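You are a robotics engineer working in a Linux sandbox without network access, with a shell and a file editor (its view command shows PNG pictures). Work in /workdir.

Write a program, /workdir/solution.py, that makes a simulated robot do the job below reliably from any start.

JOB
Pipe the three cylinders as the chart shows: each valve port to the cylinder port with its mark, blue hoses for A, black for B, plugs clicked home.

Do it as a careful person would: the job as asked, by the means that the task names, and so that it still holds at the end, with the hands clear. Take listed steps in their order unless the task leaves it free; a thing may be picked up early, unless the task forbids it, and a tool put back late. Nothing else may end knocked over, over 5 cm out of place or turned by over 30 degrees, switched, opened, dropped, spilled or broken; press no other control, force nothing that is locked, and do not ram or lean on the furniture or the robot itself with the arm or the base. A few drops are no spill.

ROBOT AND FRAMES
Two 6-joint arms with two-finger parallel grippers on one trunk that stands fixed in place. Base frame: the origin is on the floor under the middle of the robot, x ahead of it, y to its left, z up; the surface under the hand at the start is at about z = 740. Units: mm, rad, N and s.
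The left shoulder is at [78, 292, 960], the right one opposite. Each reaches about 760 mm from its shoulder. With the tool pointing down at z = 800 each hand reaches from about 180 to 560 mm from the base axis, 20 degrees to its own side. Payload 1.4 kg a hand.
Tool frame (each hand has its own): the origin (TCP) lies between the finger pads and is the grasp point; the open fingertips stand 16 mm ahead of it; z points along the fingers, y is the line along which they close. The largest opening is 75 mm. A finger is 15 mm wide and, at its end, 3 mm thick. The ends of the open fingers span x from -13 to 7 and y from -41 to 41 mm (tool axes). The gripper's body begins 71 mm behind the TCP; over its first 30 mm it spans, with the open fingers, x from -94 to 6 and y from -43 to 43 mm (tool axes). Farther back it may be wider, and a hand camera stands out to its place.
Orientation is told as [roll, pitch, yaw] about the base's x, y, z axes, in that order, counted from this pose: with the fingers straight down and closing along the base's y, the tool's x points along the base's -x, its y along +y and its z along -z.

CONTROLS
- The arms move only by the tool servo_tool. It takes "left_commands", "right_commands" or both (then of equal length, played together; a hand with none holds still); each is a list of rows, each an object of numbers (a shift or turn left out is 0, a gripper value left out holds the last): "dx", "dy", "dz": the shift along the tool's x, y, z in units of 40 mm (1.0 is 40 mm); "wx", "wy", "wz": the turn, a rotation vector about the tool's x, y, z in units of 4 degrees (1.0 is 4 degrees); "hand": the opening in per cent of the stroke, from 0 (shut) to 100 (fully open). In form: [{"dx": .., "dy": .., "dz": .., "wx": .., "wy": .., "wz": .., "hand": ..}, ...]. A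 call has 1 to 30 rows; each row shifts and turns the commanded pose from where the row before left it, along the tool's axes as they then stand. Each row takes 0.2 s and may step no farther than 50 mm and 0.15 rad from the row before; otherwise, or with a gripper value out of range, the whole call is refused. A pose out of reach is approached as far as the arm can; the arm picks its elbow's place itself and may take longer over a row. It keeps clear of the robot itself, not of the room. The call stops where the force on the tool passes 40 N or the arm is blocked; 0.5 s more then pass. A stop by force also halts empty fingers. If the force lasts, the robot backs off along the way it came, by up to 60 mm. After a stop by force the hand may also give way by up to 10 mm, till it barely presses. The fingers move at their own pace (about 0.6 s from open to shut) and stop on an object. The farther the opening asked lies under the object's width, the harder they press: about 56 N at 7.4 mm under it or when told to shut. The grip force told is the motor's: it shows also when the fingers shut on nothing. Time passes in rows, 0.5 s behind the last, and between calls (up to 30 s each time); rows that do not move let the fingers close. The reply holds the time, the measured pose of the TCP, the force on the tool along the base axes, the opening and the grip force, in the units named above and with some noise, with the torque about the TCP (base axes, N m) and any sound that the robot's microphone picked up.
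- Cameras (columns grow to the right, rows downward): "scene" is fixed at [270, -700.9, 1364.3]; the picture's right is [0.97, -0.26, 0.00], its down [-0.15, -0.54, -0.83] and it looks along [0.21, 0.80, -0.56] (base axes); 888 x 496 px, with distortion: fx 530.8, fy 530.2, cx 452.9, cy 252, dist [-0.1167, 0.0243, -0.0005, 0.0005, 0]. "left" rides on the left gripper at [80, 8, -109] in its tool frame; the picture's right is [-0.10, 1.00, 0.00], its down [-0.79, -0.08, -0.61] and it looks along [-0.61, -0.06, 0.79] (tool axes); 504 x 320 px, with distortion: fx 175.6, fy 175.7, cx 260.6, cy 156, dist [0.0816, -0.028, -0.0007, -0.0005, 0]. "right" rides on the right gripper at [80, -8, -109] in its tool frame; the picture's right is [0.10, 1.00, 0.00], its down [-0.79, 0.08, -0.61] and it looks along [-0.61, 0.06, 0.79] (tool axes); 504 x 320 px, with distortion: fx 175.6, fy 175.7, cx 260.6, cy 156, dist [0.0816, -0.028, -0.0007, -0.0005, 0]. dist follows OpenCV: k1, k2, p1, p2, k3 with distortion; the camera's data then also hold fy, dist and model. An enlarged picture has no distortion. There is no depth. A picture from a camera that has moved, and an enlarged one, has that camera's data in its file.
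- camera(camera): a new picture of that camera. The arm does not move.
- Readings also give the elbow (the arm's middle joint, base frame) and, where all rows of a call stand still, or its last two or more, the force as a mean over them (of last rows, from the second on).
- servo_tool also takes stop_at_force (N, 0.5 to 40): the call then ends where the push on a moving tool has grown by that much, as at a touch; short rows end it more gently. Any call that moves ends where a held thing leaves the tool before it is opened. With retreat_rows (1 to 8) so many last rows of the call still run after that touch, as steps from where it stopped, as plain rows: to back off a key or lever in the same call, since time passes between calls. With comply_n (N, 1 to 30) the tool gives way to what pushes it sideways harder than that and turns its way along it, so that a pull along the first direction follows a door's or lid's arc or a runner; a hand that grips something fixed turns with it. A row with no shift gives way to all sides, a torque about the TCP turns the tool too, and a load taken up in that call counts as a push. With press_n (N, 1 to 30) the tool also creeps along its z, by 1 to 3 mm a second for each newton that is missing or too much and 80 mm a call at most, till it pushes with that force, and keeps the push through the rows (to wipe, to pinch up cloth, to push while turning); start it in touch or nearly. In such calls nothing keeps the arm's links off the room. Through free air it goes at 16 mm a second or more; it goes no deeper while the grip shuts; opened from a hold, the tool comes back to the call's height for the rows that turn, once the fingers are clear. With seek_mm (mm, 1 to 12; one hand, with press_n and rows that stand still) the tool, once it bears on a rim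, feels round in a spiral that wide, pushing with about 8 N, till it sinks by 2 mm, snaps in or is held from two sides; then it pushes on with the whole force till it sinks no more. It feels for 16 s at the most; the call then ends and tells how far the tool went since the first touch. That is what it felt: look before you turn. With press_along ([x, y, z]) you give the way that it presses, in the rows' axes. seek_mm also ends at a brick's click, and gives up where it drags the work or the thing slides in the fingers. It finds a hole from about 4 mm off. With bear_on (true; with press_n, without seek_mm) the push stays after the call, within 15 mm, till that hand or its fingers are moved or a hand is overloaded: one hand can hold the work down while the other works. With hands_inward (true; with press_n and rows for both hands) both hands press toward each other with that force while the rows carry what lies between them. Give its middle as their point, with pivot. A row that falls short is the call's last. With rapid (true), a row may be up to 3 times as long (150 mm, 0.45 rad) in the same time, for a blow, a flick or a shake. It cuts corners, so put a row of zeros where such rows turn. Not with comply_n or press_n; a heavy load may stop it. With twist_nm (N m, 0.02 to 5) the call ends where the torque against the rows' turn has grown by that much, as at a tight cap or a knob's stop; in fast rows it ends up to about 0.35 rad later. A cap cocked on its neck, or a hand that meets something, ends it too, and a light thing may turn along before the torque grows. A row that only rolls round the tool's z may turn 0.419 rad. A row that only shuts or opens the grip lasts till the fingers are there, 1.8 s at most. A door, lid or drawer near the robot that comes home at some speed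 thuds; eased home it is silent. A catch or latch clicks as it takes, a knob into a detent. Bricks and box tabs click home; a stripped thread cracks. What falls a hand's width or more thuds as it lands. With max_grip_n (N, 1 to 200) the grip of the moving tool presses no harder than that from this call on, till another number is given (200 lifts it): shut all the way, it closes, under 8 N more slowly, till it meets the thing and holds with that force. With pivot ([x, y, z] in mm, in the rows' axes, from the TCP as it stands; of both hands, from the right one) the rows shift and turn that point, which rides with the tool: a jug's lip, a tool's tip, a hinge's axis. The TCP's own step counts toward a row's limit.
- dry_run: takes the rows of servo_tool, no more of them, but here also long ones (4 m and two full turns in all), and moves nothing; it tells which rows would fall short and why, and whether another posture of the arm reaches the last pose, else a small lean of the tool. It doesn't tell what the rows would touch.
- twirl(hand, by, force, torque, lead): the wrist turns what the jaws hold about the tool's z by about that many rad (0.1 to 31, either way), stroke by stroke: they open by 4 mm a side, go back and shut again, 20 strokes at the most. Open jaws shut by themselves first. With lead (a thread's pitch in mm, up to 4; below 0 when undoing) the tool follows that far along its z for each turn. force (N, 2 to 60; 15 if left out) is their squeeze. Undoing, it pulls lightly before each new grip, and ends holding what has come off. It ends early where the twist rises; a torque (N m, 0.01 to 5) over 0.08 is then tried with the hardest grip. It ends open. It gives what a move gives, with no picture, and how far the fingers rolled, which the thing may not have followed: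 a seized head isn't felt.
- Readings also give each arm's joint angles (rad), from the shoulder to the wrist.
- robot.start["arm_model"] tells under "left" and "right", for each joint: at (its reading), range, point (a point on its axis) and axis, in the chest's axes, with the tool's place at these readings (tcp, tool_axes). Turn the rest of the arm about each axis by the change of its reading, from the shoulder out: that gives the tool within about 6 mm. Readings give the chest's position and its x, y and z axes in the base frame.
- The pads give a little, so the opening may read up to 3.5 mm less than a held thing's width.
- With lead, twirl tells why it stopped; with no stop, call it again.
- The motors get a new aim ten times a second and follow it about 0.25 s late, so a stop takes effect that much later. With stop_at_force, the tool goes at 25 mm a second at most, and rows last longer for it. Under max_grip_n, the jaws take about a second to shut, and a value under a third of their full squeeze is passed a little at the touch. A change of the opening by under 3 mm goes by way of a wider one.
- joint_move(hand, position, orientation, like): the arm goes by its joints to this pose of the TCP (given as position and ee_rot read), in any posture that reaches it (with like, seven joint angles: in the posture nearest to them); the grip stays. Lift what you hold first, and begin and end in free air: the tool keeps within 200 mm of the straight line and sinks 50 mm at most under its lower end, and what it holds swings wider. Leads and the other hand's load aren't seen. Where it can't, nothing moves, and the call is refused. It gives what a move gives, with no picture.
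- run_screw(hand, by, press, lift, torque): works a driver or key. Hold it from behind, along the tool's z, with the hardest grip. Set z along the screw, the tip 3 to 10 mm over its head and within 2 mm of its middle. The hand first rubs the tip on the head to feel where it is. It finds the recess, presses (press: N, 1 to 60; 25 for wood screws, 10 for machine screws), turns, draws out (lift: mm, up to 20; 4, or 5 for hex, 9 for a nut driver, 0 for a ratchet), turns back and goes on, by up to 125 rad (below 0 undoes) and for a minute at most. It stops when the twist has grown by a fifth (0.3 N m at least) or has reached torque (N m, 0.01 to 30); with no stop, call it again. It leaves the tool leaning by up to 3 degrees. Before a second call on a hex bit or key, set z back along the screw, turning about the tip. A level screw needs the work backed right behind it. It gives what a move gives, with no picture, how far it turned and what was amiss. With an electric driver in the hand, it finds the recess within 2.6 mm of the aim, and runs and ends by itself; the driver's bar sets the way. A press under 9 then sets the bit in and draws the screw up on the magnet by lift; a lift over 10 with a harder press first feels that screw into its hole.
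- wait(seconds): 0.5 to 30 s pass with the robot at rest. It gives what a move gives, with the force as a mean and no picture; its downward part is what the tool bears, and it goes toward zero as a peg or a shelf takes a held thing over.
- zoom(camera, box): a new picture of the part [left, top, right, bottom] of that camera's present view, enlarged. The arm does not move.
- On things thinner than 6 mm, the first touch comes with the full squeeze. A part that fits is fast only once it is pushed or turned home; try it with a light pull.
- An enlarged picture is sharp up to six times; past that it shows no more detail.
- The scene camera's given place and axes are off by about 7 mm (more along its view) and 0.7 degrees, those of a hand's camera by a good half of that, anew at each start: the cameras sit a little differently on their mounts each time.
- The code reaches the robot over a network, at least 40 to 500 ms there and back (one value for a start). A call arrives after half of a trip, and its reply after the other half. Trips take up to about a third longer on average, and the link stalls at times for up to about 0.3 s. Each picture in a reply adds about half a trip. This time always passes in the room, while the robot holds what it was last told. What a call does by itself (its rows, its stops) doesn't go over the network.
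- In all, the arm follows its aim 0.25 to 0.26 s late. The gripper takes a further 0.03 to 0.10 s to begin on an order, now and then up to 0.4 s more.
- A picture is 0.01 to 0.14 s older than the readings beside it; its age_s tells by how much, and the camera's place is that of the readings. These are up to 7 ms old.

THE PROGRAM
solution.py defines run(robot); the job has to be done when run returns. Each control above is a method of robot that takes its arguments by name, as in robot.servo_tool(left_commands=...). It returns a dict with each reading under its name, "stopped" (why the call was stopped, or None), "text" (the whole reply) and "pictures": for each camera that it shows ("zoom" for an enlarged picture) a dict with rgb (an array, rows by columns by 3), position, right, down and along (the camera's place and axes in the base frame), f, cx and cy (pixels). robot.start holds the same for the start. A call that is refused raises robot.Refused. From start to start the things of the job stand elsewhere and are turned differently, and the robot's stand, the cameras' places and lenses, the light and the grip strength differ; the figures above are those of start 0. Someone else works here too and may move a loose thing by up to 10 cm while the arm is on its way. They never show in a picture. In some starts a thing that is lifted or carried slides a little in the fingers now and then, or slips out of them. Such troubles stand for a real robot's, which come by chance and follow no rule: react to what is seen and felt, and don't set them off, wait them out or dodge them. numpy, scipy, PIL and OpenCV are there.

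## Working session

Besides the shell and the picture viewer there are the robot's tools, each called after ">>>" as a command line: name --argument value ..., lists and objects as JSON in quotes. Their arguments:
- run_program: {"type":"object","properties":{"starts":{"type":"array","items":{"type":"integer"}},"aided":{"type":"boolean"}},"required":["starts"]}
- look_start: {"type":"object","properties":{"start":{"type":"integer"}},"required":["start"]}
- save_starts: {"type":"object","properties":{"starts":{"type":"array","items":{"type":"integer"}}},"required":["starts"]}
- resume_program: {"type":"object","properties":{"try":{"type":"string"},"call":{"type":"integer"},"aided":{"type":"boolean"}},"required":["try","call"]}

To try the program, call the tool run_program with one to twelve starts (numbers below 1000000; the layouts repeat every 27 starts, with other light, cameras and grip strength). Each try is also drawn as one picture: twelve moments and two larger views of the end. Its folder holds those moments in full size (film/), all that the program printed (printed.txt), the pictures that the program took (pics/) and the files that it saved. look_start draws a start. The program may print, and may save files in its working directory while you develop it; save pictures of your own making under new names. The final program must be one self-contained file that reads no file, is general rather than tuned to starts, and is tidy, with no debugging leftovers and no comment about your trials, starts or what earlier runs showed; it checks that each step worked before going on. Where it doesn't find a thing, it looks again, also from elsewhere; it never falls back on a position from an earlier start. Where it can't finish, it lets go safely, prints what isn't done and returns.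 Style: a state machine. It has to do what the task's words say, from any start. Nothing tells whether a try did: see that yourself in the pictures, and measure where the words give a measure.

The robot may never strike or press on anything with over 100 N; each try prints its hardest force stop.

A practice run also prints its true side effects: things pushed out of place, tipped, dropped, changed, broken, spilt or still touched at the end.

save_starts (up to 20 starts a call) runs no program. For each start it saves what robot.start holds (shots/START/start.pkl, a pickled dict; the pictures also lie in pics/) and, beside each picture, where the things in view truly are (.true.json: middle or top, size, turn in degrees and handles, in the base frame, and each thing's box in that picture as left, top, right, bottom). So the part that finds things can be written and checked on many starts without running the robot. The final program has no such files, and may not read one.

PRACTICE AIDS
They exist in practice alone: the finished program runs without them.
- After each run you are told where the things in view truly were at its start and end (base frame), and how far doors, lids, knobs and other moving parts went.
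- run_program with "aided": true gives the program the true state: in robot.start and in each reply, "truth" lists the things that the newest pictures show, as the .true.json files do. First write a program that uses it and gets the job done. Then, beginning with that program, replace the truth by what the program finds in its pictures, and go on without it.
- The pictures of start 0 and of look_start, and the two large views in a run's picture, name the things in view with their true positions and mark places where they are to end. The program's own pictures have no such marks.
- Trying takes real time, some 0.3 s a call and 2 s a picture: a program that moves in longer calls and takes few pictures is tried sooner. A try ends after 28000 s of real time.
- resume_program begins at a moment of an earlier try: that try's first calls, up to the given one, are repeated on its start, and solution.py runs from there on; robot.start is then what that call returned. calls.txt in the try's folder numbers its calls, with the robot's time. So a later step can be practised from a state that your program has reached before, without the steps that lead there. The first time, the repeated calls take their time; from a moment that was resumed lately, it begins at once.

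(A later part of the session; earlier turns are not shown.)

```bash
cd /workdir; python3 -c "
import json,pickle,glob
import numpy as np
for i in range(27):
    names={}
    for c in ['scene','left','right']:
        t=json.load(open(f'shots/{i}/pics/000_{c}.true.json'))
        for th in t['things']:
            names.setdefault(th['name'],{})[tuple(th['centre'])]=th
    s=pickle.load(open(f'shots/{i}/start.pkl','rb'))
    p=s['pictures']['scene']
    print(i,{k:len(v) for k,v in names.items()},'cam',p['position'],p['f'],p['rgb'].shape,s['pictures']['left']['f'],s['pictures']['left']['rgb'].shape,s['chest position'], s['left_position'], s['right_position'])
    print('    ',[(k[:3],tuple(int(x) for x in c[:3]),int(th['yaw'])) for k,v in names.items() if 'plug' in k for c,th in v.items()])
"
```

```text
0 {'blue air hose': 3, 'blue hose plug': 6, 'black air hose': 3, 'black hose plug': 4} cam [ 270.  -700.9 1364.3] 530.8 (496, 888, 3) 175.6 (320, 504, 3) [-0.0, 0.0, 960.0] [274.7, 191.7, 1027.8] [268.7, -42.5, 1002.0]
     [('blu', (314, 262, 748), -2), ('blu', (299, -195, 748), 178), ('blu', (374, 230, 748), -4), ('blu', (345, -227, 748), 176), ('blu', (443, 205, 748), -3), ('blu', (417, -251, 748), 177), ('bla', (354, 387, 748), 0), ('bla', (287, -59, 748), 155), ('bla', (434, 331, 748), -4), ('bla', (406, -125, 748), 176)]
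1 {'blue air hose': 3, 'blue hose plug': 6, 'black air hose': 3, 'black hose plug': 4} cam [ 103.  -883.9 1381.1] 590.3 (496, 888, 3) 175.6 (320, 504, 3) [-0.0, -0.0, 960.1] [271.1, 34.0, 1003.7] [329.7, -221.3, 1003.1]
     [('blu', (257, 90, 748), -1), ('blu', (253, -367, 748), 179), ('blu', (336, -16, 748), 3), ('blu', (357, -472, 748), -177), ('blu', (440, 30, 748), 0), ('blu', (437, -427, 748), 180), ('bla', (274, 248, 748), 3), ('bla', (298, -209, 748), -177), ('bla', (380, 181, 748), -3), ('bla', (359, -275, 748), 179)]
2 {'blue air hose': 3, 'blue hose plug': 6, 'black air hose': 3, 'black hose plug': 4} cam [ -75.  -830.1 1095.8] 616.0 (496, 888, 3) 175.6 (320, 504, 3) [0.0, -0.2, 959.9] [289.9, 424.6, 998.3] [315.3, -235.9, 1001.5]
     [('blu', (261, 58, 748), 4), ('blu', (290, -398, 748), -176), ('blu', (335, 41, 748), 2), ('blu', (352, -415, 748), -178), ('blu', (391, 52, 748), 0), ('blu', (392, -405, 748), -180), ('bla', (286, 190, 748), 1), ('bla', (297, -267, 748), -179), ('bla', (374, 202, 748), -1), ('bla', (369, -255, 748), 179)]
3 {'blue air hose': 3, 'blue hose plug': 6, 'black air hose': 3, 'black hose plug': 4} cam [ 109.1  765.3 1107.5] 572.4 (496, 888, 3) 175.6 (320, 504, 3) [-0.2, 0.0, 960.0] [304.6, 132.0, 1001.7] [300.3, -142.0, 1001.2]
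     [('blu', (244, 181, 748), 0), ('blu', (240, -276, 748), 180), ('blu', (335, 132, 748), 11), ('blu', (295, -316, 748), -174), ('blu', (443, 67, 748), -6), ('blu', (412, -389, 748), 176), ('bla', (332, 208, 748), -28), ('bla', (378, -207, 749), -140), ('bla', (430, 288, 748), -9), ('bla', (361, -164, 748), 172)]
4 {'blue air hose': 3, 'blue hose plug': 6, 'black air hose': 3, 'black hose plug': 4} cam [  63.9  640.7 1143.9] 546.7 (496, 888, 3) 175.6 (320, 504, 3) [0.1, 0.1, 960.2] [272.0, 28.2, 1003.9] [313.9, -239.8, 1000.6]
     [('blu', (247, -11, 748), 2), ('blu', (260, -468, 748), -178), ('blu', (439, -36, 748), -2), ('blu', (423, -492, 748), 178), ('blu', (385, 23, 748), 7), ('blu', (334, -427, 748), 178), ('bla', (319, 170, 748), -9), ('bla', (230, -277, 748), 159), ('bla', (373, 111, 748), -23), ('bla', (362, -328, 748), 161)]
5 {'blue air hose': 3, 'blue hose plug': 6, 'black air hose': 3, 'black hose plug': 4} cam [  54.2  779.2 1101.1] 571.3 (496, 888, 3) 175.6 (320, 504, 3) [-0.0, 0.1, 960.1] [293.7, 156.5, 1022.1] [300.9, -144.1, 1023.9]
     [('blu', (323, 99, 748), -4), ('blu', (289, -357, 748), 176), ('blu', (372, 150, 748), 1), ('blu', (378, -307, 748), -179), ('blu', (431, 139, 748), 6), ('blu', (477, -315, 748), -174), ('bla', (347, 273, 748), 0), ('bla', (346, -184, 748), 180), ('bla', (409, 340, 748), 1), ('bla', (418, -117, 748), -179)]
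6 {'blue air hose': 3, 'blue hose plug': 6, 'black air hose': 3, 'black hose plug': 4} cam [ 208.6 -935.6 1187.6] 562.7 (496, 888, 3) 175.6 (320, 504, 3) [0.0, 0.1, 960.0] [259.4, 79.2, 1002.9] [327.8, -262.2, 1001.2]
     [('blu', (261, 164, 748), -2), ('blu', (246, -292, 748), 178), ('blu', (340, 30, 748), -7), ('blu', (286, -424, 748), 173), ('blu', (388, 28, 748), 0), ('blu', (388, -429, 748), 180), ('bla', (292, 254, 748), 1), ('bla', (299, -203, 748), -179), ('bla', (360, 177, 748), 1), ('bla', (370, -280, 748), -179)]
7 {'blue air hose': 3, 'blue hose plug': 6, 'black air hose': 3, 'black hose plug': 4} cam [ 215.   782.5 1128.1] 595.2 (496, 888, 3) 175.6 (320, 504, 3) [0.0, 0.0, 959.9] [256.5, 97.6, 1024.9] [297.7, -146.7, 1001.7]
     [('blu', (309, 90, 748), -14), ('blu', (267, -363, 748), -180), ('blu', (338, 81, 748), -8), ('blu', (316, -375, 748), 178), ('blu', (370, 100, 749), 2), ('blu', (376, -357, 748), 179), ('bla', (264, 182, 748), -4), ('bla', (252, -275, 748), 178), ('bla', (383, 217, 748), -4), ('bla', (355, -239, 748), 176)]
8 {'blue air hose': 3, 'blue hose plug': 6, 'black air hose': 3, 'black hose plug': 4} cam [ 118.8  746.  1071.5] 602.7 (496, 888, 3) 175.6 (320, 504, 3) [0.0, -0.0, 960.0] [250.0, 107.3, 1027.3] [328.7, -217.6, 1001.6]
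     [('blu', (298, 77, 748), 14), ('blu', (297, -372, 748), 167), ('blu', (391, 150, 748), -3), ('blu', (363, -306, 748), 176), ('blu', (444, 132, 748), 0), ('blu', (447, -325, 748), -180), ('bla', (344, 155, 748), 11), ('bla', (295, -287, 748), -170), ('bla', (399, 223, 748), 1), ('bla', (409, -234, 748), -179)]
9 {'blue air hose': 3, 'blue hose plug': 6, 'black air hose': 3, 'black hose plug': 4} cam [ 143.7 -808.5 1452.2] 531.6 (496, 888, 3) 175.6 (320, 504, 3) [0.0, 0.0, 959.9] [272.5, 11.7, 1003.9] [317.2, -235.3, 1001.6]
     [('blu', (246, 77, 748), 2), ('blu', (259, -380, 748), 180), ('blu', (327, 68, 748), 0), ('blu', (327, -389, 748), -180), ('blu', (402, 29, 748), 1), ('blu', (410, -428, 748), -179), ('bla', (333, 199, 748), -11), ('bla', (235, -247, 748), 165), ('bla', (384, 137, 748), -2), ('bla', (368, -320, 748), 178)]
10 {'blue air hose': 3, 'blue hose plug': 6, 'black air hose': 3, 'black hose plug': 4} cam [ 237.3  796.3 1095.5] 542.0 (496, 888, 3) 175.6 (320, 504, 3) [0.1, 0.0, 960.1] [262.4, 69.3, 1003.1] [308.1, -123.9, 1001.9]
     [('blu', (256, 29, 748), -7), ('blu', (354, -400, 748), 177), ('blu', (341, 138, 748), -6), ('blu', (295, -316, 748), 176), ('blu', (386, 160, 748), -2), ('blu', (381, -297, 748), 180), ('bla', (285, 164, 748), -3), ('bla', (254, -291, 748), 176), ('bla', (380, 302, 748), -2), ('bla', (366, -154, 748), 178)]
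11 {'blue air hose': 3, 'blue hose plug': 6, 'black air hose': 3, 'black hose plug': 4} cam [ -34.4 -781.9 1072.6] 611.1 (496, 888, 3) 175.6 (320, 504, 3) [-0.1, -0.0, 960.0] [290.2, 161.7, 1001.6] [308.7, -124.5, 1002.0]
     [('blu', (297, 165, 748), 0), ('blu', (295, -292, 748), 180), ('blu', (374, 224, 748), -2), ('blu', (353, -232, 748), 179), ('blu', (444, 183, 748), -5), ('blu', (406, -273, 748), 175), ('bla', (323, 345, 748), 5), ('bla', (364, -111, 748), -178), ('bla', (422, 279, 748), -2), ('bla', (407, -177, 748), 178)]
12 {'blue air hose': 3, 'blue hose plug': 6, 'black air hose': 3, 'black hose plug': 4} cam [ 195.  -734.2 1344.2] 544.6 (496, 888, 3) 175.6 (320, 504, 3) [-0.0, 0.0, 960.0] [306.6, 133.2, 1001.7] [262.5, -68.3, 1002.0]
     [('blu', (255, 276, 748), 1), ('blu', (267, -181, 748), -179), ('blu', (330, 186, 748), 3), ('blu', (350, -270, 748), -177), ('blu', (402, 200, 748), -1), ('blu', (394, -257, 748), 179), ('bla', (292, 276, 748), 2), ('bla', (307, -181, 748), -178), ('bla', (371, 288, 748), -2), ('bla', (359, -169, 748), 178)]
13 {'blue air hose': 3, 'blue hose plug': 6, 'black air hose': 3, 'black hose plug': 4} cam [  22.   684.4 1070.8] 601.9 (496, 888, 3) 175.6 (320, 504, 3) [0.1, 0.0, 959.9] [269.2, 51.1, 1002.3] [324.5, -226.1, 1001.4]
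     [('blu', (300, 38, 748), 2), ('blu', (315, -419, 748), -178), ('blu', (381, 25, 748), 1), ('blu', (391, -432, 748), -179), ('blu', (390, 96, 748), 4), ('blu', (399, -361, 748), -178), ('bla', (479, 252, 748), 2), ('bla', (493, -205, 748), -178), ('bla', (394, 204, 748), 3), ('bla', (409, -252, 748), -175)]
14 {'blue air hose': 3, 'blue hose plug': 6, 'black air hose': 3, 'black hose plug': 4} cam [ 172.9  836.3 1066.6] 593.1 (496, 888, 3) 175.6 (320, 504, 3) [-0.1, -0.1, 959.9] [290.0, 168.4, 1001.2] [258.7, -90.1, 1001.2]
     [('blu', (246, 189, 748), 2), ('blu', (262, -267, 748), -178), ('blu', (344, 137, 748), -4), ('blu', (314, -319, 748), 176), ('blu', (393, 192, 748), -2), ('blu', (375, -265, 748), 178), ('bla', (302, 253, 748), 1), ('bla', (308, -204, 748), -179), ('bla', (344, 283, 748), 3), ('bla', (369, -173, 748), -177)]
15 {'blue air hose': 3, 'blue hose plug': 6, 'black air hose': 3, 'black hose plug': 4} cam [ 100.8 -944.2 1145.7] 585.6 (496, 888, 3) 175.6 (320, 504, 3) [0.1, -0.1, 960.1] [272.2, 28.6, 1003.4] [327.4, -319.8, 1001.2]
     [('blu', (306, 8, 748), -18), ('blu', (334, -431, 748), 168), ('blu', (377, -47, 748), 5), ('blu', (419, -502, 748), -175), ('blu', (446, 43, 748), -3), ('blu', (421, -414, 748), 177), ('bla', (357, 103, 748), -8), ('bla', (298, -349, 748), -178), ('bla', (414, 159, 748), 0), ('bla', (412, -298, 748), 180)]
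16 {'blue air hose': 3, 'blue hose plug': 6, 'black air hose': 3, 'black hose plug': 4} cam [ -61.3 -847.6 1280.8] 569.1 (496, 888, 3) 175.6 (320, 504, 3) [-0.1, 0.0, 960.1] [269.6, 45.4, 1002.2] [298.6, -156.6, 1003.9]
     [('blu', (298, -37, 748), 18), ('blu', (417, -477, 748), -162), ('blu', (383, 62, 748), 3), ('blu', (432, -389, 748), -163), ('blu', (439, 59, 748), 1), ('blu', (452, -398, 748), -177), ('bla', (305, 213, 748), 13), ('bla', (338, -237, 748), -166), ('bla', (420, 164, 748), -2), ('bla', (441, -291, 749), -170)]
17 {'blue air hose': 3, 'blue hose plug': 6, 'black air hose': 3, 'black hose plug': 4} cam [ 183.4  823.8 1172.3] 553.6 (496, 888, 3) 175.6 (320, 504, 3) [-0.1, 0.1, 960.1] [301.0, 141.5, 1002.0] [309.5, -120.9, 1002.4]
     [('blu', (250, 289, 748), 3), ('blu', (270, -168, 748), -177), ('blu', (332, 197, 748), -4), ('blu', (303, -258, 748), 179), ('blu', (442, 203, 748), -3), ('blu', (412, -253, 748), 172), ('bla', (294, 280, 748), 2), ('bla', (353, -170, 748), -161), ('bla', (376, 347, 748), 9), ('bla', (454, -96, 748), -157)]
18 {'blue air hose': 3, 'blue hose plug': 6, 'black air hose': 3, 'black hose plug': 4} cam [ -25.5  704.6 1223.9] 544.6 (496, 888, 3) 175.6 (320, 504, 3) [-0.1, 0.1, 960.0] [281.5, 180.3, 1023.8] [256.7, -89.5, 1001.6]
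     [('blu', (326, 163, 748), 4), ('blu', (332, -294, 748), -179), ('blu', (392, 169, 748), -2), ('blu', (376, -288, 748), 178), ('blu', (432, 114, 748), 1), ('blu', (440, -343, 748), -179), ('bla', (359, 316, 748), -9), ('bla', (291, -136, 748), 171), ('bla', (443, 334, 748), -5), ('bla', (402, -121, 748), 175)]
19 {'blue air hose': 3, 'blue hose plug': 6, 'black air hose': 3, 'black hose plug': 4} cam [ 282.  -920.  1210.5] 512.5 (496, 888, 3) 175.6 (320, 504, 3) [-0.0, -0.0, 959.9] [260.3, 83.8, 1001.4] [306.8, -131.7, 1001.7]
     [('blu', (306, 15, 749), 9), ('blu', (310, -440, 748), 177), ('blu', (310, 131, 748), -8), ('blu', (346, -314, 748), 167), ('blu', (449, 94, 748), 1), ('blu', (457, -363, 748), -179), ('bla', (380, 241, 748), -10), ('bla', (297, -204, 748), -174), ('bla', (421, 179, 748), -1), ('bla', (412, -278, 748), 179)]
20 {'blue air hose': 3, 'blue hose plug': 6, 'black air hose': 3, 'black hose plug': 4} cam [  88.8  867.7 1147.6] 571.8 (496, 888, 3) 175.6 (320, 504, 3) [0.1, 0.2, 959.9] [326.6, 299.3, 1001.4] [268.7, -43.6, 1002.1]
     [('blu', (250, 179, 748), 5), ('blu', (286, -277, 748), -175), ('blu', (261, 300, 748), 6), ('blu', (312, -154, 748), -172), ('blu', (377, 175, 748), 10), ('blu', (397, -281, 748), 180), ('bla', (394, 409, 748), -8), ('bla', (279, -31, 749), 159), ('bla', (345, 338, 748), 3), ('bla', (359, -117, 748), -178)]
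21 {'blue air hose': 3, 'blue hose plug': 6, 'black air hose': 3, 'black hose plug': 4} cam [ 147.9 -946.8 1225.3] 548.4 (496, 888, 3) 175.6 (320, 504, 3) [0.0, 0.0, 960.0] [268.3, 54.0, 1002.8] [295.6, -260.9, 1001.1]
     [('blu', (255, 53, 748), -1), ('blu', (249, -404, 748), 179), ('blu', (336, 7, 748), 1), ('blu', (318, -450, 748), 177), ('blu', (366, 37, 748), 9), ('blu', (387, -420, 748), -180), ('bla', (311, 206, 748), -1), ('bla', (301, -251, 748), 179), ('bla', (388, 111, 748), -4), ('bla', (362, -345, 748), 176)]
22 {'blue air hose': 3, 'blue hose plug': 6, 'black air hose': 3, 'black hose plug': 4} cam [  34.7 -774.9 1364. ] 584.5 (496, 888, 3) 175.6 (320, 504, 3) [-0.0, 0.0, 960.1] [266.0, 65.4, 1002.5] [310.5, -242.0, 1001.2]
     [('blu', (262, 84, 748), -2), ('blu', (246, -373, 748), 178), ('blu', (331, 104, 748), 1), ('blu', (354, -352, 748), -177), ('blu', (341, 68, 755), 29), ('blu', (396, -379, 748), -178), ('bla', (288, 167, 748), 1), ('bla', (299, -290, 748), -179), ('bla', (407, 258, 748), -6), ('bla', (361, -197, 748), 174)]
23 {'blue air hose': 3, 'blue hose plug': 6, 'black air hose': 3, 'black hose plug': 4} cam [ 119.6  813.8 1062.2] 584.4 (496, 888, 3) 175.6 (320, 504, 3) [-0.1, 0.0, 960.1] [290.5, 167.8, 1027.5] [259.7, -76.7, 1001.9]
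     [('blu', (263, 176, 748), 2), ('blu', (280, -281, 748), -178), ('blu', (333, 181, 748), 2), ('blu', (350, -274, 748), -169), ('blu', (433, 140, 748), -16), ('blu', (414, -313, 748), -179), ('bla', (287, 279, 748), 1), ('bla', (296, -178, 748), -179), ('bla', (350, 250, 748), 0), ('bla', (392, -202, 748), -162)]
24 {'blue air hose': 3, 'blue hose plug': 6, 'black air hose': 3, 'black hose plug': 4} cam [ 166.6  809.2 1089.6] 573.4 (496, 888, 3) 175.6 (320, 504, 3) [-0.1, -0.1, 960.1] [305.3, 130.7, 1002.2] [279.2, -181.4, 1001.2]
     [('blu', (267, 123, 748), 2), ('blu', (280, -334, 748), -178), ('blu', (312, 93, 748), 5), ('blu', (346, -362, 748), -177), ('blu', (398, 118, 748), 1), ('blu', (409, -337, 748), -178), ('bla', (328, 219, 748), -2), ('bla', (311, -238, 748), 178), ('bla', (443, 314, 748), 0), ('bla', (443, -143, 748), -180)]
25 {'blue air hose': 3, 'blue hose plug': 6, 'black air hose': 3, 'black hose plug': 4} cam [ 228.1  784.  1227.3] 540.9 (496, 888, 3) 175.6 (320, 504, 3) [-0.1, -0.0, 959.9] [287.4, 167.0, 1001.7] [307.9, -125.4, 1001.8]
     [('blu', (293, 151, 748), 8), ('blu', (293, -304, 748), 175), ('blu', (326, 234, 748), 1), ('blu', (365, -221, 748), -175), ('blu', (447, 192, 748), -1), ('blu', (438, -265, 748), 179), ('bla', (371, 260, 748), 4), ('bla', (341, -186, 748), -165), ('bla', (412, 284, 748), -1), ('bla', (402, -173, 748), 179)]
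26 {'blue air hose': 3, 'blue hose plug': 6, 'black air hose': 3, 'black hose plug': 4} cam [  -7.5 -843.7 1064.3] 562.6 (496, 888, 3) 175.6 (320, 504, 3) [-0.1, 0.0, 960.2] [267.4, 58.9, 1002.5] [325.7, -221.6, 1000.9]
     [('blu', (309, 32, 748), 0), ('blu', (306, -425, 748), 180), ('blu', (373, 52, 748), 1), ('blu', (380, -405, 748), -179), ('blu', (426, 61, 748), -4), ('blu', (424, -395, 748), 177), ('bla', (328, 187, 748), 2), ('bla', (341, -270, 748), -178), ('bla', (398, 248, 748), 2), ('bla', (418, -209, 748), -178)]
```

```bash
mkdir -p /workdir/dev; cd /workdir; cat > dev/base0.py <<'EOF'
import numpy as np, time, pickle, cv2, os
from scipy.spatial.transform import Rotation as Rot
R0=np.diag([-1.,1.,-1.])
def rpy2R(rpy): return Rot.from_euler('xyz',rpy).as_matrix()@R0
def pose(r,h): return np.array(r[h+'_position'],float), rpy2R(r[h+'_ee_rot'])
def rows_between(p0,Ra,p1,Rb,step=30,ang=0.12,hand=None):
    rv=Rot.from_matrix(Ra.T@Rb).as_rotvec()
    n=max(1,int(np.ceil(np.linalg.norm(p1-p0)/step)),int(np.ceil(np.linalg.norm(rv)/ang)))
    rows=[];R=Ra
    for i in range(n):
        d=R.T@(p1-p0)/n/40; w=np.degrees(rv/n)/4
        row=dict(dx=d[0],dy=d[1],dz=d[2],wx=w[0],wy=w[1],wz=w[2])
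        if hand is not None: row['hand']=hand
        rows.append({k:float(v) for k,v in row.items()}); R=R@Rot.from_rotvec(rv/n).as_matrix()
    return rows
def show(r,h,tag=''):
    print(tag,r['time'],r[h+'_position'],np.round(np.degrees(r[h+'_ee_rot']),1),'F',r[h+'_force'],'gap',r[h+'_finger_gap'],r[h+'_finger_force'],r['stopped'],list(r['pictures']))
EOF
cat dev/base0.py > solution.py; cat >> solution.py <<'EOF'
def run(robot):
    print(os.getcwd(), os.listdir('.'))
    r=robot.start; h='right'
    t=time.time()
    r=robot.servo_tool(right_commands=[dict(dx=0)]*2); show(r,h,'zero'); print(time.time()-t); print(r['text']); print([k for k in r])
    for i in range(3):
        t=time.time();r=robot.servo_tool(right_commands=[dict(dx=0)]*2); show(r,h,'zero'); print(time.time()-t)
    p,R=pose(r,h)
    tgt=np.array([400,0,880.]); 
    t=time.time();r=robot.servo_tool(right_commands=rows_between(p,R,tgt,R0)); show(r,h,'move'); print(time.time()-t)
    for i in range(2):
        r=robot.servo_tool(right_commands=[dict(dx=0)]*2); show(r,h,'zero')
    for d in [1,1,1,1,-1,-1,-1,-1]:
        r=robot.servo_tool(right_commands=[dict(dy=d/40)]); show(r,h,'y%d'%d)
    for d in [1,1,1,1,-1,-1,-1,-1]:
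        r=robot.servo_tool(right_commands=[dict(dz=d/40)]); show(r,h,'z%d'%d)
    t=time.time();z=robot.zoom(camera='right',box=[160,80,360,240]); print(time.time()-t); print(z['text']); print({k:(v if k!='rgb' else v.shape) for k,v in z['pictures']['zoom'].items()})
    t=time.time();z=robot.zoom(camera='right',box=[0,0,504,320]); print(time.time()-t);print({k:(v if k!='rgb' else v.shape) for k,v in z['pictures']['zoom'].items()})
    t=time.time();z=robot.zoom(camera='right',box=[220,130,300,210]); print(time.time()-t);print({k:(v if k!='rgb' else v.shape) for k,v in z['pictures']['zoom'].items()})
    t=time.time();z=robot.zoom(camera='scene',box=[420,180,570,330]); print(time.time()-t);print({k:(v if k!='rgb' else v.shape) for k,v in z['pictures']['zoom'].items()})
    t=time.time();z=robot.zoom(camera='scene',box=[340,340,500,460]); print(time.time()-t);print({k:(v if k!='rgb' else v.shape) for k,v in z['pictures']['zoom'].items()})
    t=time.time();z=robot.camera(camera='right'); print(time.time()-t)
    print(robot.dry_run(right_commands=[dict(dx=-5),dict(dx=-5)])['text'])
EOF
```

```text
(no output)
```

>>> run_program --starts '[0]'

```text
start 0: the program ran to its end; ended at 24 s after 30 calls; force stops 0; side effects: none; picture: runs/004_start0/film.png
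truly, at the start (base frame, mm): blue air hose middle [307.0, 34.0, 743.0]; blue hose plug middle [314.0, 262.0, 748.0], turned -2.0 degrees; blue hose plug middle [299.0, -195.0, 748.0], turned 178.0 degrees; black air hose middle [342.0, 159.0, 743.0]; black hose plug middle [354.0, 387.0, 748.0], turned 0.0 degrees; black hose plug middle [287.0, -59.0, 748.0], turned 155.0 degrees; blue air hose middle [361.0, 1.0, 743.0]; blue hose plug middle [374.0, 230.0, 748.0], turned -4.0 degrees; blue hose plug middle [345.0, -227.0, 748.0], turned 176.0 degrees; black air hose middle [420.0, 103.0, 743.0]; black hose plug middle [434.0, 331.0, 748.0], turned -4.0 degrees; black hose plug middle [406.0, -125.0, 748.0], turned 176.0 degrees; blue air hose middle [430.0, -23.0, 743.0]; blue hose plug middle [443.0, 205.0, 748.0], turned -3.0 degrees; blue hose plug middle [417.0, -251.0, 748.0], turned 177.0 degrees; black air hose middle [470.0, 67.0, 743.0]
truly, at the end (base frame, mm): blue air hose middle [307.0, 34.0, 743.0]; blue hose plug middle [314.0, 262.0, 748.0], turned -2.0 degrees; blue hose plug middle [299.0, -195.0, 748.0], turned 178.0 degrees; black air hose middle [342.0, 159.0, 743.0]; black hose plug middle [354.0, 387.0, 748.0], turned 0.0 degrees; black hose plug middle [287.0, -59.0, 748.0], turned 155.0 degrees; blue air hose middle [361.0, 1.0, 743.0]; blue hose plug middle [374.0, 230.0, 748.0], turned -4.0 degrees; blue hose plug middle [345.0, -227.0, 748.0], turned 176.0 degrees; black air hose middle [420.0, 103.0, 743.0]; black hose plug middle [434.0, 331.0, 748.0], turned -4.0 degrees; black hose plug middle [406.0, -125.0, 748.0], turned 176.0 degrees; blue air hose middle [430.0, -23.0, 743.0]; blue hose plug middle [443.0, 205.0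, 748.0], turned -3.0 degrees; blue hose plug middle [417.0, -251.0, 748.0], turned 177.0 degrees; black air hose middle [470.0, 67.0, 743.0]
0.5 -0.6 -0.4] F [-4.1, -3.3, -0.2] gap 74.9 0.1 None []
y-1 14.5 [401.0, 3.5, 885.5] [ 0.5 -0.6 -0.5] F [-1.2, 0.1, 0.6] gap 74.9 0.1 None []
y-1 15.4 [401.2, 3.3, 885.5] [ 0.5 -0.6 -0.5] F [2.9, 2.7, 2.4] gap 74.9 0.1 None []
z1 16.3 [400.7, 3.0, 884.5] [ 0.4 -0.5 -0.5] F [1.9, 3.4, 2.2] gap 74.9 0.0 None []
z1 17.1 [400.2, 2.4, 883.5] [ 0.3 -0.3 -0.5] F [2.3, 3.3, 1.8] gap 74.9 0.1 None []
z1 18.0 [399.4, 1.9, 882.3] [ 0.2 -0.2 -0.5] F [2.5, 3.2, 1.4] gap 74.9 0.2 None []
z1 18.9 [399.5, 1.6, 880.4] [ 0.1 -0.1 -0.5] F [3.8, 3.4, 2.5] gap 74.9 0.1 None []
z-1 19.7 [399.7, 1.7, 880.3] [ 0.2 -0.2 -0.5] F [1.4, 2.2, 1.0] gap 74.9 0.0 None []
z-1 20.6 [399.6, 1.6, 880.3] [ 0.2 -0.2 -0.5] F [1.7, 1.3, 1.8] gap 74.9 0.1 None []
z-1 21.5 [399.6, 1.5, 880.3] [ 0.1 -0.1 -0.5] F [-1.5, -0.3, 0.0] gap 74.9 0.1 None []
z-1 22.3 [399.5, 1.4, 880.3] [ 0.1 -0.1 -0.5] F [-1.2, -0.3, -0.9] gap 74.9 0.1 None []
1.5147175788879395
2.03 times; it has an f, cx and cy of its own
{'position': array([317.9,  -6. , 989. ]), 'right': array([-0.0895,  0.996 ,  0.0015]), 'down': array([0.7865, 0.0698, 0.6137]), 'along': array([ 0.6111,  0.0561, -0.7895]), 'f': 355.8, 'cx': 252.9, 'cy': 151.5, 'age_s': 0.038, 'rgb': (319, 504, 3)}
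0.752465009689331
{'position': array([317.9,  -6. , 989. ]), 'right': array([-0.0895,  0.996 ,  0.0015]), 'down': array([0.7865, 0.0698, 0.6136]), 'along': array([ 0.6111,  0.0561, -0.7895]), 'f': 171.3, 'cx': 266.1, 'cy': 152.5, 'age_s': 0.021, 'rgb': (319, 504, 3)}
0.676128625869751
{'position': array([317.9,  -6. , 989. ]), 'right': array([-0.0895,  0.996 ,  0.0015]), 'down': array([0.7865, 0.0698, 0.6136]), 'along': array([ 0.6111,  0.0561, -0.7895]), 'f': 704.2, 'cx': 254.3, 'cy': 104.0, 'age_s': 0.028, 'rgb': (319, 504, 3)}
1.7977371215820312
{'position': array([ 270. , -700.9, 1364.3]), 'right': array([ 0.9656, -0.2599,  0.    ]), 'down': array([-0.146 , -0.5423, -0.8274]), 'along': array([ 0.215 ,  0.799 , -0.5616]), 'f': 1747.7, 'cx': 304.0, 'cy': 239.0, 'age_s': 0.04, 'rgb': (498, 888, 3)}
1.3703455924987793
{'position': array([ 270. , -700.9, 1364.3]), 'right': array([ 0.9656, -0.2599,  0.    ]), 'down': array([-0.146 , -0.5423, -0.8274]), 'along': array([ 0.215 ,  0.799 , -0.5616]), 'f': 2116.7, 'cx': 579.1, 'cy': -352.9, 'age_s': 0.03, 'rgb': (498, 888, 3)}
0.6959137916564941
right hand would fall short: row 1, 2 (row 1: joint 4 at its end (1 is at the shoulder); short by 172.0 mm and 0.0 rad; no clear posture reaches the last pose from here)
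```

```bash
cd /workdir; head -c 4500 runs/004_start0/printed.txt; ls runs/004_start0 runs/004_start0/pics; head -5 runs/004_start0/calls.txt | cut -c1-300
```

```text
/workdir/runs/004_start0 ['.link', 'solution.py', 'printed.txt', 'pics']
zero 1.1 [268.6, -42.5, 1002.0] [ 0.3 -0.1  0.9] F [-0.2, -0.1, 0.2] gap 74.9 0.2 None []
0.9823517799377441
time: 1.1
left_position: [274.9, 191.7, 1027.8]
left_ee_rot: [-0.003, -0.007, -0.005]
left_force: [0.1, 0.4, 0.0]
left_mean force: [-0.04, 0.04, -0.17]
left_moment: [-0.07, -0.04, 0.01]
left_finger_gap: 75.0
left_finger_force: 0.1
left_joint angles: [0.396, 0.04, 0.0, 1.593, 1.501, 1.571, 0.391]
left_elbow: [90.7, 287.2, 1225.4]
right_position: [268.6, -42.5, 1002.0]
right_ee_rot: [0.005, -0.002, 0.016]
right_force: [-0.2, -0.1, 0.2]
right_mean force: [-0.09, -0.18, 0.06]
right_moment: [-0.01, -0.01, 0.0]
right_finger_gap: 74.9
right_finger_force: 0.2
right_joint angles: [0.796, 0.349, 0.0, 1.326, 1.461, 1.569, 0.78]
right_elbow: [137.9, -219.5, 1209.4]
right joints allow a turn about the tool's z of: [1.222, -2.967]
chest position: [-0.0, 0.0, 960.0]
chest axes: [[1.0, 0.0, 0.0], [0.0, 1.0, 0.0], [0.0, 0.0, 1.0]]
['stopped', 'text', 'time', 'left_position', 'left_ee_rot', 'left_force', 'left_mean force', 'left_moment', 'left_finger_gap', 'left_finger_force', 'left_joint angles', 'left_elbow', 'right_position', 'right_ee_rot', 'right_force', 'right_mean force', 'right_moment', 'right_finger_gap', 'right_finger_force', 'right_joint angles', 'right_elbow', "right joints allow a turn about the tool's z of", 'chest position', 'chest axes', 'pictures']
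zero 2.1 [268.6, -42.5, 1002.0] [ 0.3 -0.1  0.9] F [-0.2, 0.1, 0.3] gap 74.9 0.1 None []
0.9152717590332031
zero 3.2 [268.6, -42.5, 1002.0] [ 0.3 -0.1  0.9] F [0.0, -0.5, 0.2] gap 74.9 0.0 None []
1.0022742748260498
zero 4.3 [268.6, -42.5, 1002.0] [ 0.3 -0.1  0.9] F [0.6, 0.1, 0.1] gap 74.9 0.1 None []
0.8554270267486572
move 6.3 [397.2, 0.7, 882.8] [ 0.3 -0.3 -0.6] F [-8.1, -6.5, -3.0] gap 74.9 0.1 None []
1.7126972675323486
zero 7.4 [399.0, 1.9, 884.0] [ 0.4 -0.5 -0.5] F [-9.7, -6.0, -2.6] gap 74.9 0.1 None []
zero 8.5 [399.1, 1.9, 884.0] [ 0.4 -0.5 -0.5] F [-8.9, -7.3, -2.3] gap 74.9 0.0 None []
y1 9.3 [399.0, 2.0, 884.1] [ 0.4 -0.5 -0.5] F [-9.5, -7.3, -0.9] gap 74.9 0.1 None []
y1 10.2 [400.0, 3.1, 886.7] [ 0.6 -0.7 -0.4] F [-10.5, -8.7, -2.8] gap 74.9 0.1 None []
y1 11.1 [399.7, 3.5, 885.6] [ 0.5 -0.6 -0.4] F [-10.6, -7.7, -1.5] gap 74.9 0.0 None []
y1 11.9 [400.2, 3.9, 885.6] [ 0.5 -0.6 -0.4] F [-10.8, -7.9, -2.5] gap 74.9 0.1 None []
y-1 12.8 [400.2, 4.1, 885.4] [ 0.5 -0.6 -0.4] F [-7.8, -6.0, -2.7] gap 74.9 0.1 None []
y-1 13.7 [400.5, 3.9, 885.4] [ 0.5 -0.6 -0.4] F [-4.1, -3.3, -0.2] gap 74.9 0.1 None []
y-1 14.5 [401.0, 3.5, 885.5] [ 0.5 -0.6 -0.5] F [-1.2, 0.1, 0.6] gap 74.9 0.1 None []
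y-1 15.4 [401.2, 3.3, 885.5] [ 0.5 -0.6 -0.5] F [2.9, 2.7, 2.4] gap 74.9 0.1 None []
z1 16.3 [400.7, 3.0, 884.5] [ 0.4 -0.5 -0.5] F [1.9, 3.4, 2.2] gap 74.9 0.0 None []
z1 17.1 [400.2, 2.4, 883.5] [ 0.3 -0.3 -0.5] F [2.3, 3.3, 1.8] gap 74.9 0.1 None []
z1 18.0 [399.4, 1.9, 882.3] [ 0.2 -0.2 -0.5] F [2.5, 3.2, 1.4] gap 74.9 0.2 None []
z1 18.9 [399.5, 1.6, 880.4] [ 0.1 -0.1 -0.5] F [3.8, 3.4, 2.5] gap 74.9 0.1 None []
z-1 19.7 [399.7, 1.7, 880.3] [ 0.2 -0.2 -0.5] F [1.4, 2.2, 1.0] gap 74.9 0.0 None []
z-1 20.6 [399.6, 1.6, 880.3] [ 0.2 -0.2 -0.5] F [1.7, 1.3, 1.8] gap 74.9 0.1 None []
z-1 21.5 [399.6, 1.5, 880.3] [ 0.1 -0.1 -0.5] F [-1.5, -0.3, 0.0] gap 74.9 0.1 None []
z-1 22.3 [399.5, 1.4, 880.3] [ 0.1 -0.1 -0.5] F [-1.2, -0.3, -0.9] gap 74.9 0.1 None []
1.5147175788879395
2.03 times; it has an f, cx and cy of its own
{'position': array([317.9,  -6. , 989. ]), 'right': array([-0.0895,  0.996 ,  0.0015]), 'down': array([0.7865, 0.0698, 0.6137]), 'along': array([ 0.6111,  0.0561, -0.7895]), 'f': 355.8, 'cx': 252.9, 'cy': 151.5, 'age_s': 0.038, 'rgb': (319, 504, 3)}
0.752465009689331
{'position': array([317.9,  -6. , 989. ]), 'right': array([-0.0895,  0.996 ,  0.0015]), 'down': array([0.7865, 0.0698, 0.6136]), 'along': array([ 0.6111,  0.0561, -0.7895]), 'f': 171.3, 'cx': 266.1, 'cy': 152.5, 'age_s': 0.021, 'rgb': (319, 504, 3)}
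0.676128625869751
{'position': array([317.9,  -6. , 989. ]), 'right': array([-0.0895,  0.996 ,  0.0015]), 'down': array([0.7865, 0.0698, 0.6136]), 'along': array([ 0.6111,  0.0561, -0.7895]), 'f': 704.2, 'cx': 254.3, 'cy': 104.0, 'age_s': 0.028, 'rgb': (319, 504, 3)}
1.7977371215820312
{'position': array([ 270. , -700.9, 1364.3]), 'right': array([ 0.9656, -0.2599,  0.    ]), 'down': array([-0.146 , -0.5423, -0.8274]), 'along': array([ 0.215 ,  0.799 , -0.5616]), 'f': 1747.7, 'cxruns/004_start0:
calls.txt
film
film.png
pics
printed.txt
solution.py

runs/004_start0/pics:
000_left.json
000_left.png
000_right.json
000_right.png
000_scene.json
000_scene.png
028_zoom.json
028_zoom.png
029_zoom.json
029_zoom.png
030_zoom.json
030_zoom.png
031_zoom.json
031_zoom.png
032_zoom.json
032_zoom.png
033_right.json
033_right.png
1 1.1 s servo_tool
2 2.1 s servo_tool
3 3.2 s servo_tool
4 4.3 s servo_tool
5 6.3 s servo_tool
```

```bash
cd /workdir; cat > dev/mont.py <<'EOF'
import sys,cv2,numpy as np
def mont(files,out,cols=2,scale=1.0):
    ims=[cv2.imread(f) if isinstance(f,str) else f for f in files]
    ims=[cv2.resize(i,None,fx=scale,fy=scale,interpolation=cv2.INTER_CUBIC if scale>1 else cv2.INTER_AREA) if scale!=1 else i for i in ims]
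    H=max(i.shape[0] for i in ims);W=max(i.shape[1] for i in ims)
    rows=(len(ims)+cols-1)//cols
    M=np.zeros((rows*H,cols*W,3),np.uint8)
    for k,i in enumerate(ims):
        M[(k//cols)*H:(k//cols)*H+i.shape[0],(k%cols)*W:(k%cols)*W+i.shape[1]]=i
        if isinstance(files[k],str): cv2.putText(M,files[k].split('/')[-1][:-4],((k%cols)*W+2,(k//cols)*H+12),0,0.4,(0,255,255),1)
    cv2.imwrite(out,M)
if __name__=='__main__':
    mont(sys.argv[4:],sys.argv[1],int(sys.argv[2]),float(sys.argv[3]))
EOF
cd runs/004_start0/pics; python3 ../../../dev/mont.py /workdir/v/a.png 2 1.5 033_right.png 029_zoom.png 028_zoom.png 030_zoom.png;  python3 ../../../dev/mont.py /workdir/v/b.png 2 1 031_zoom.png 032_zoom.png
```

```text
(no output)
```

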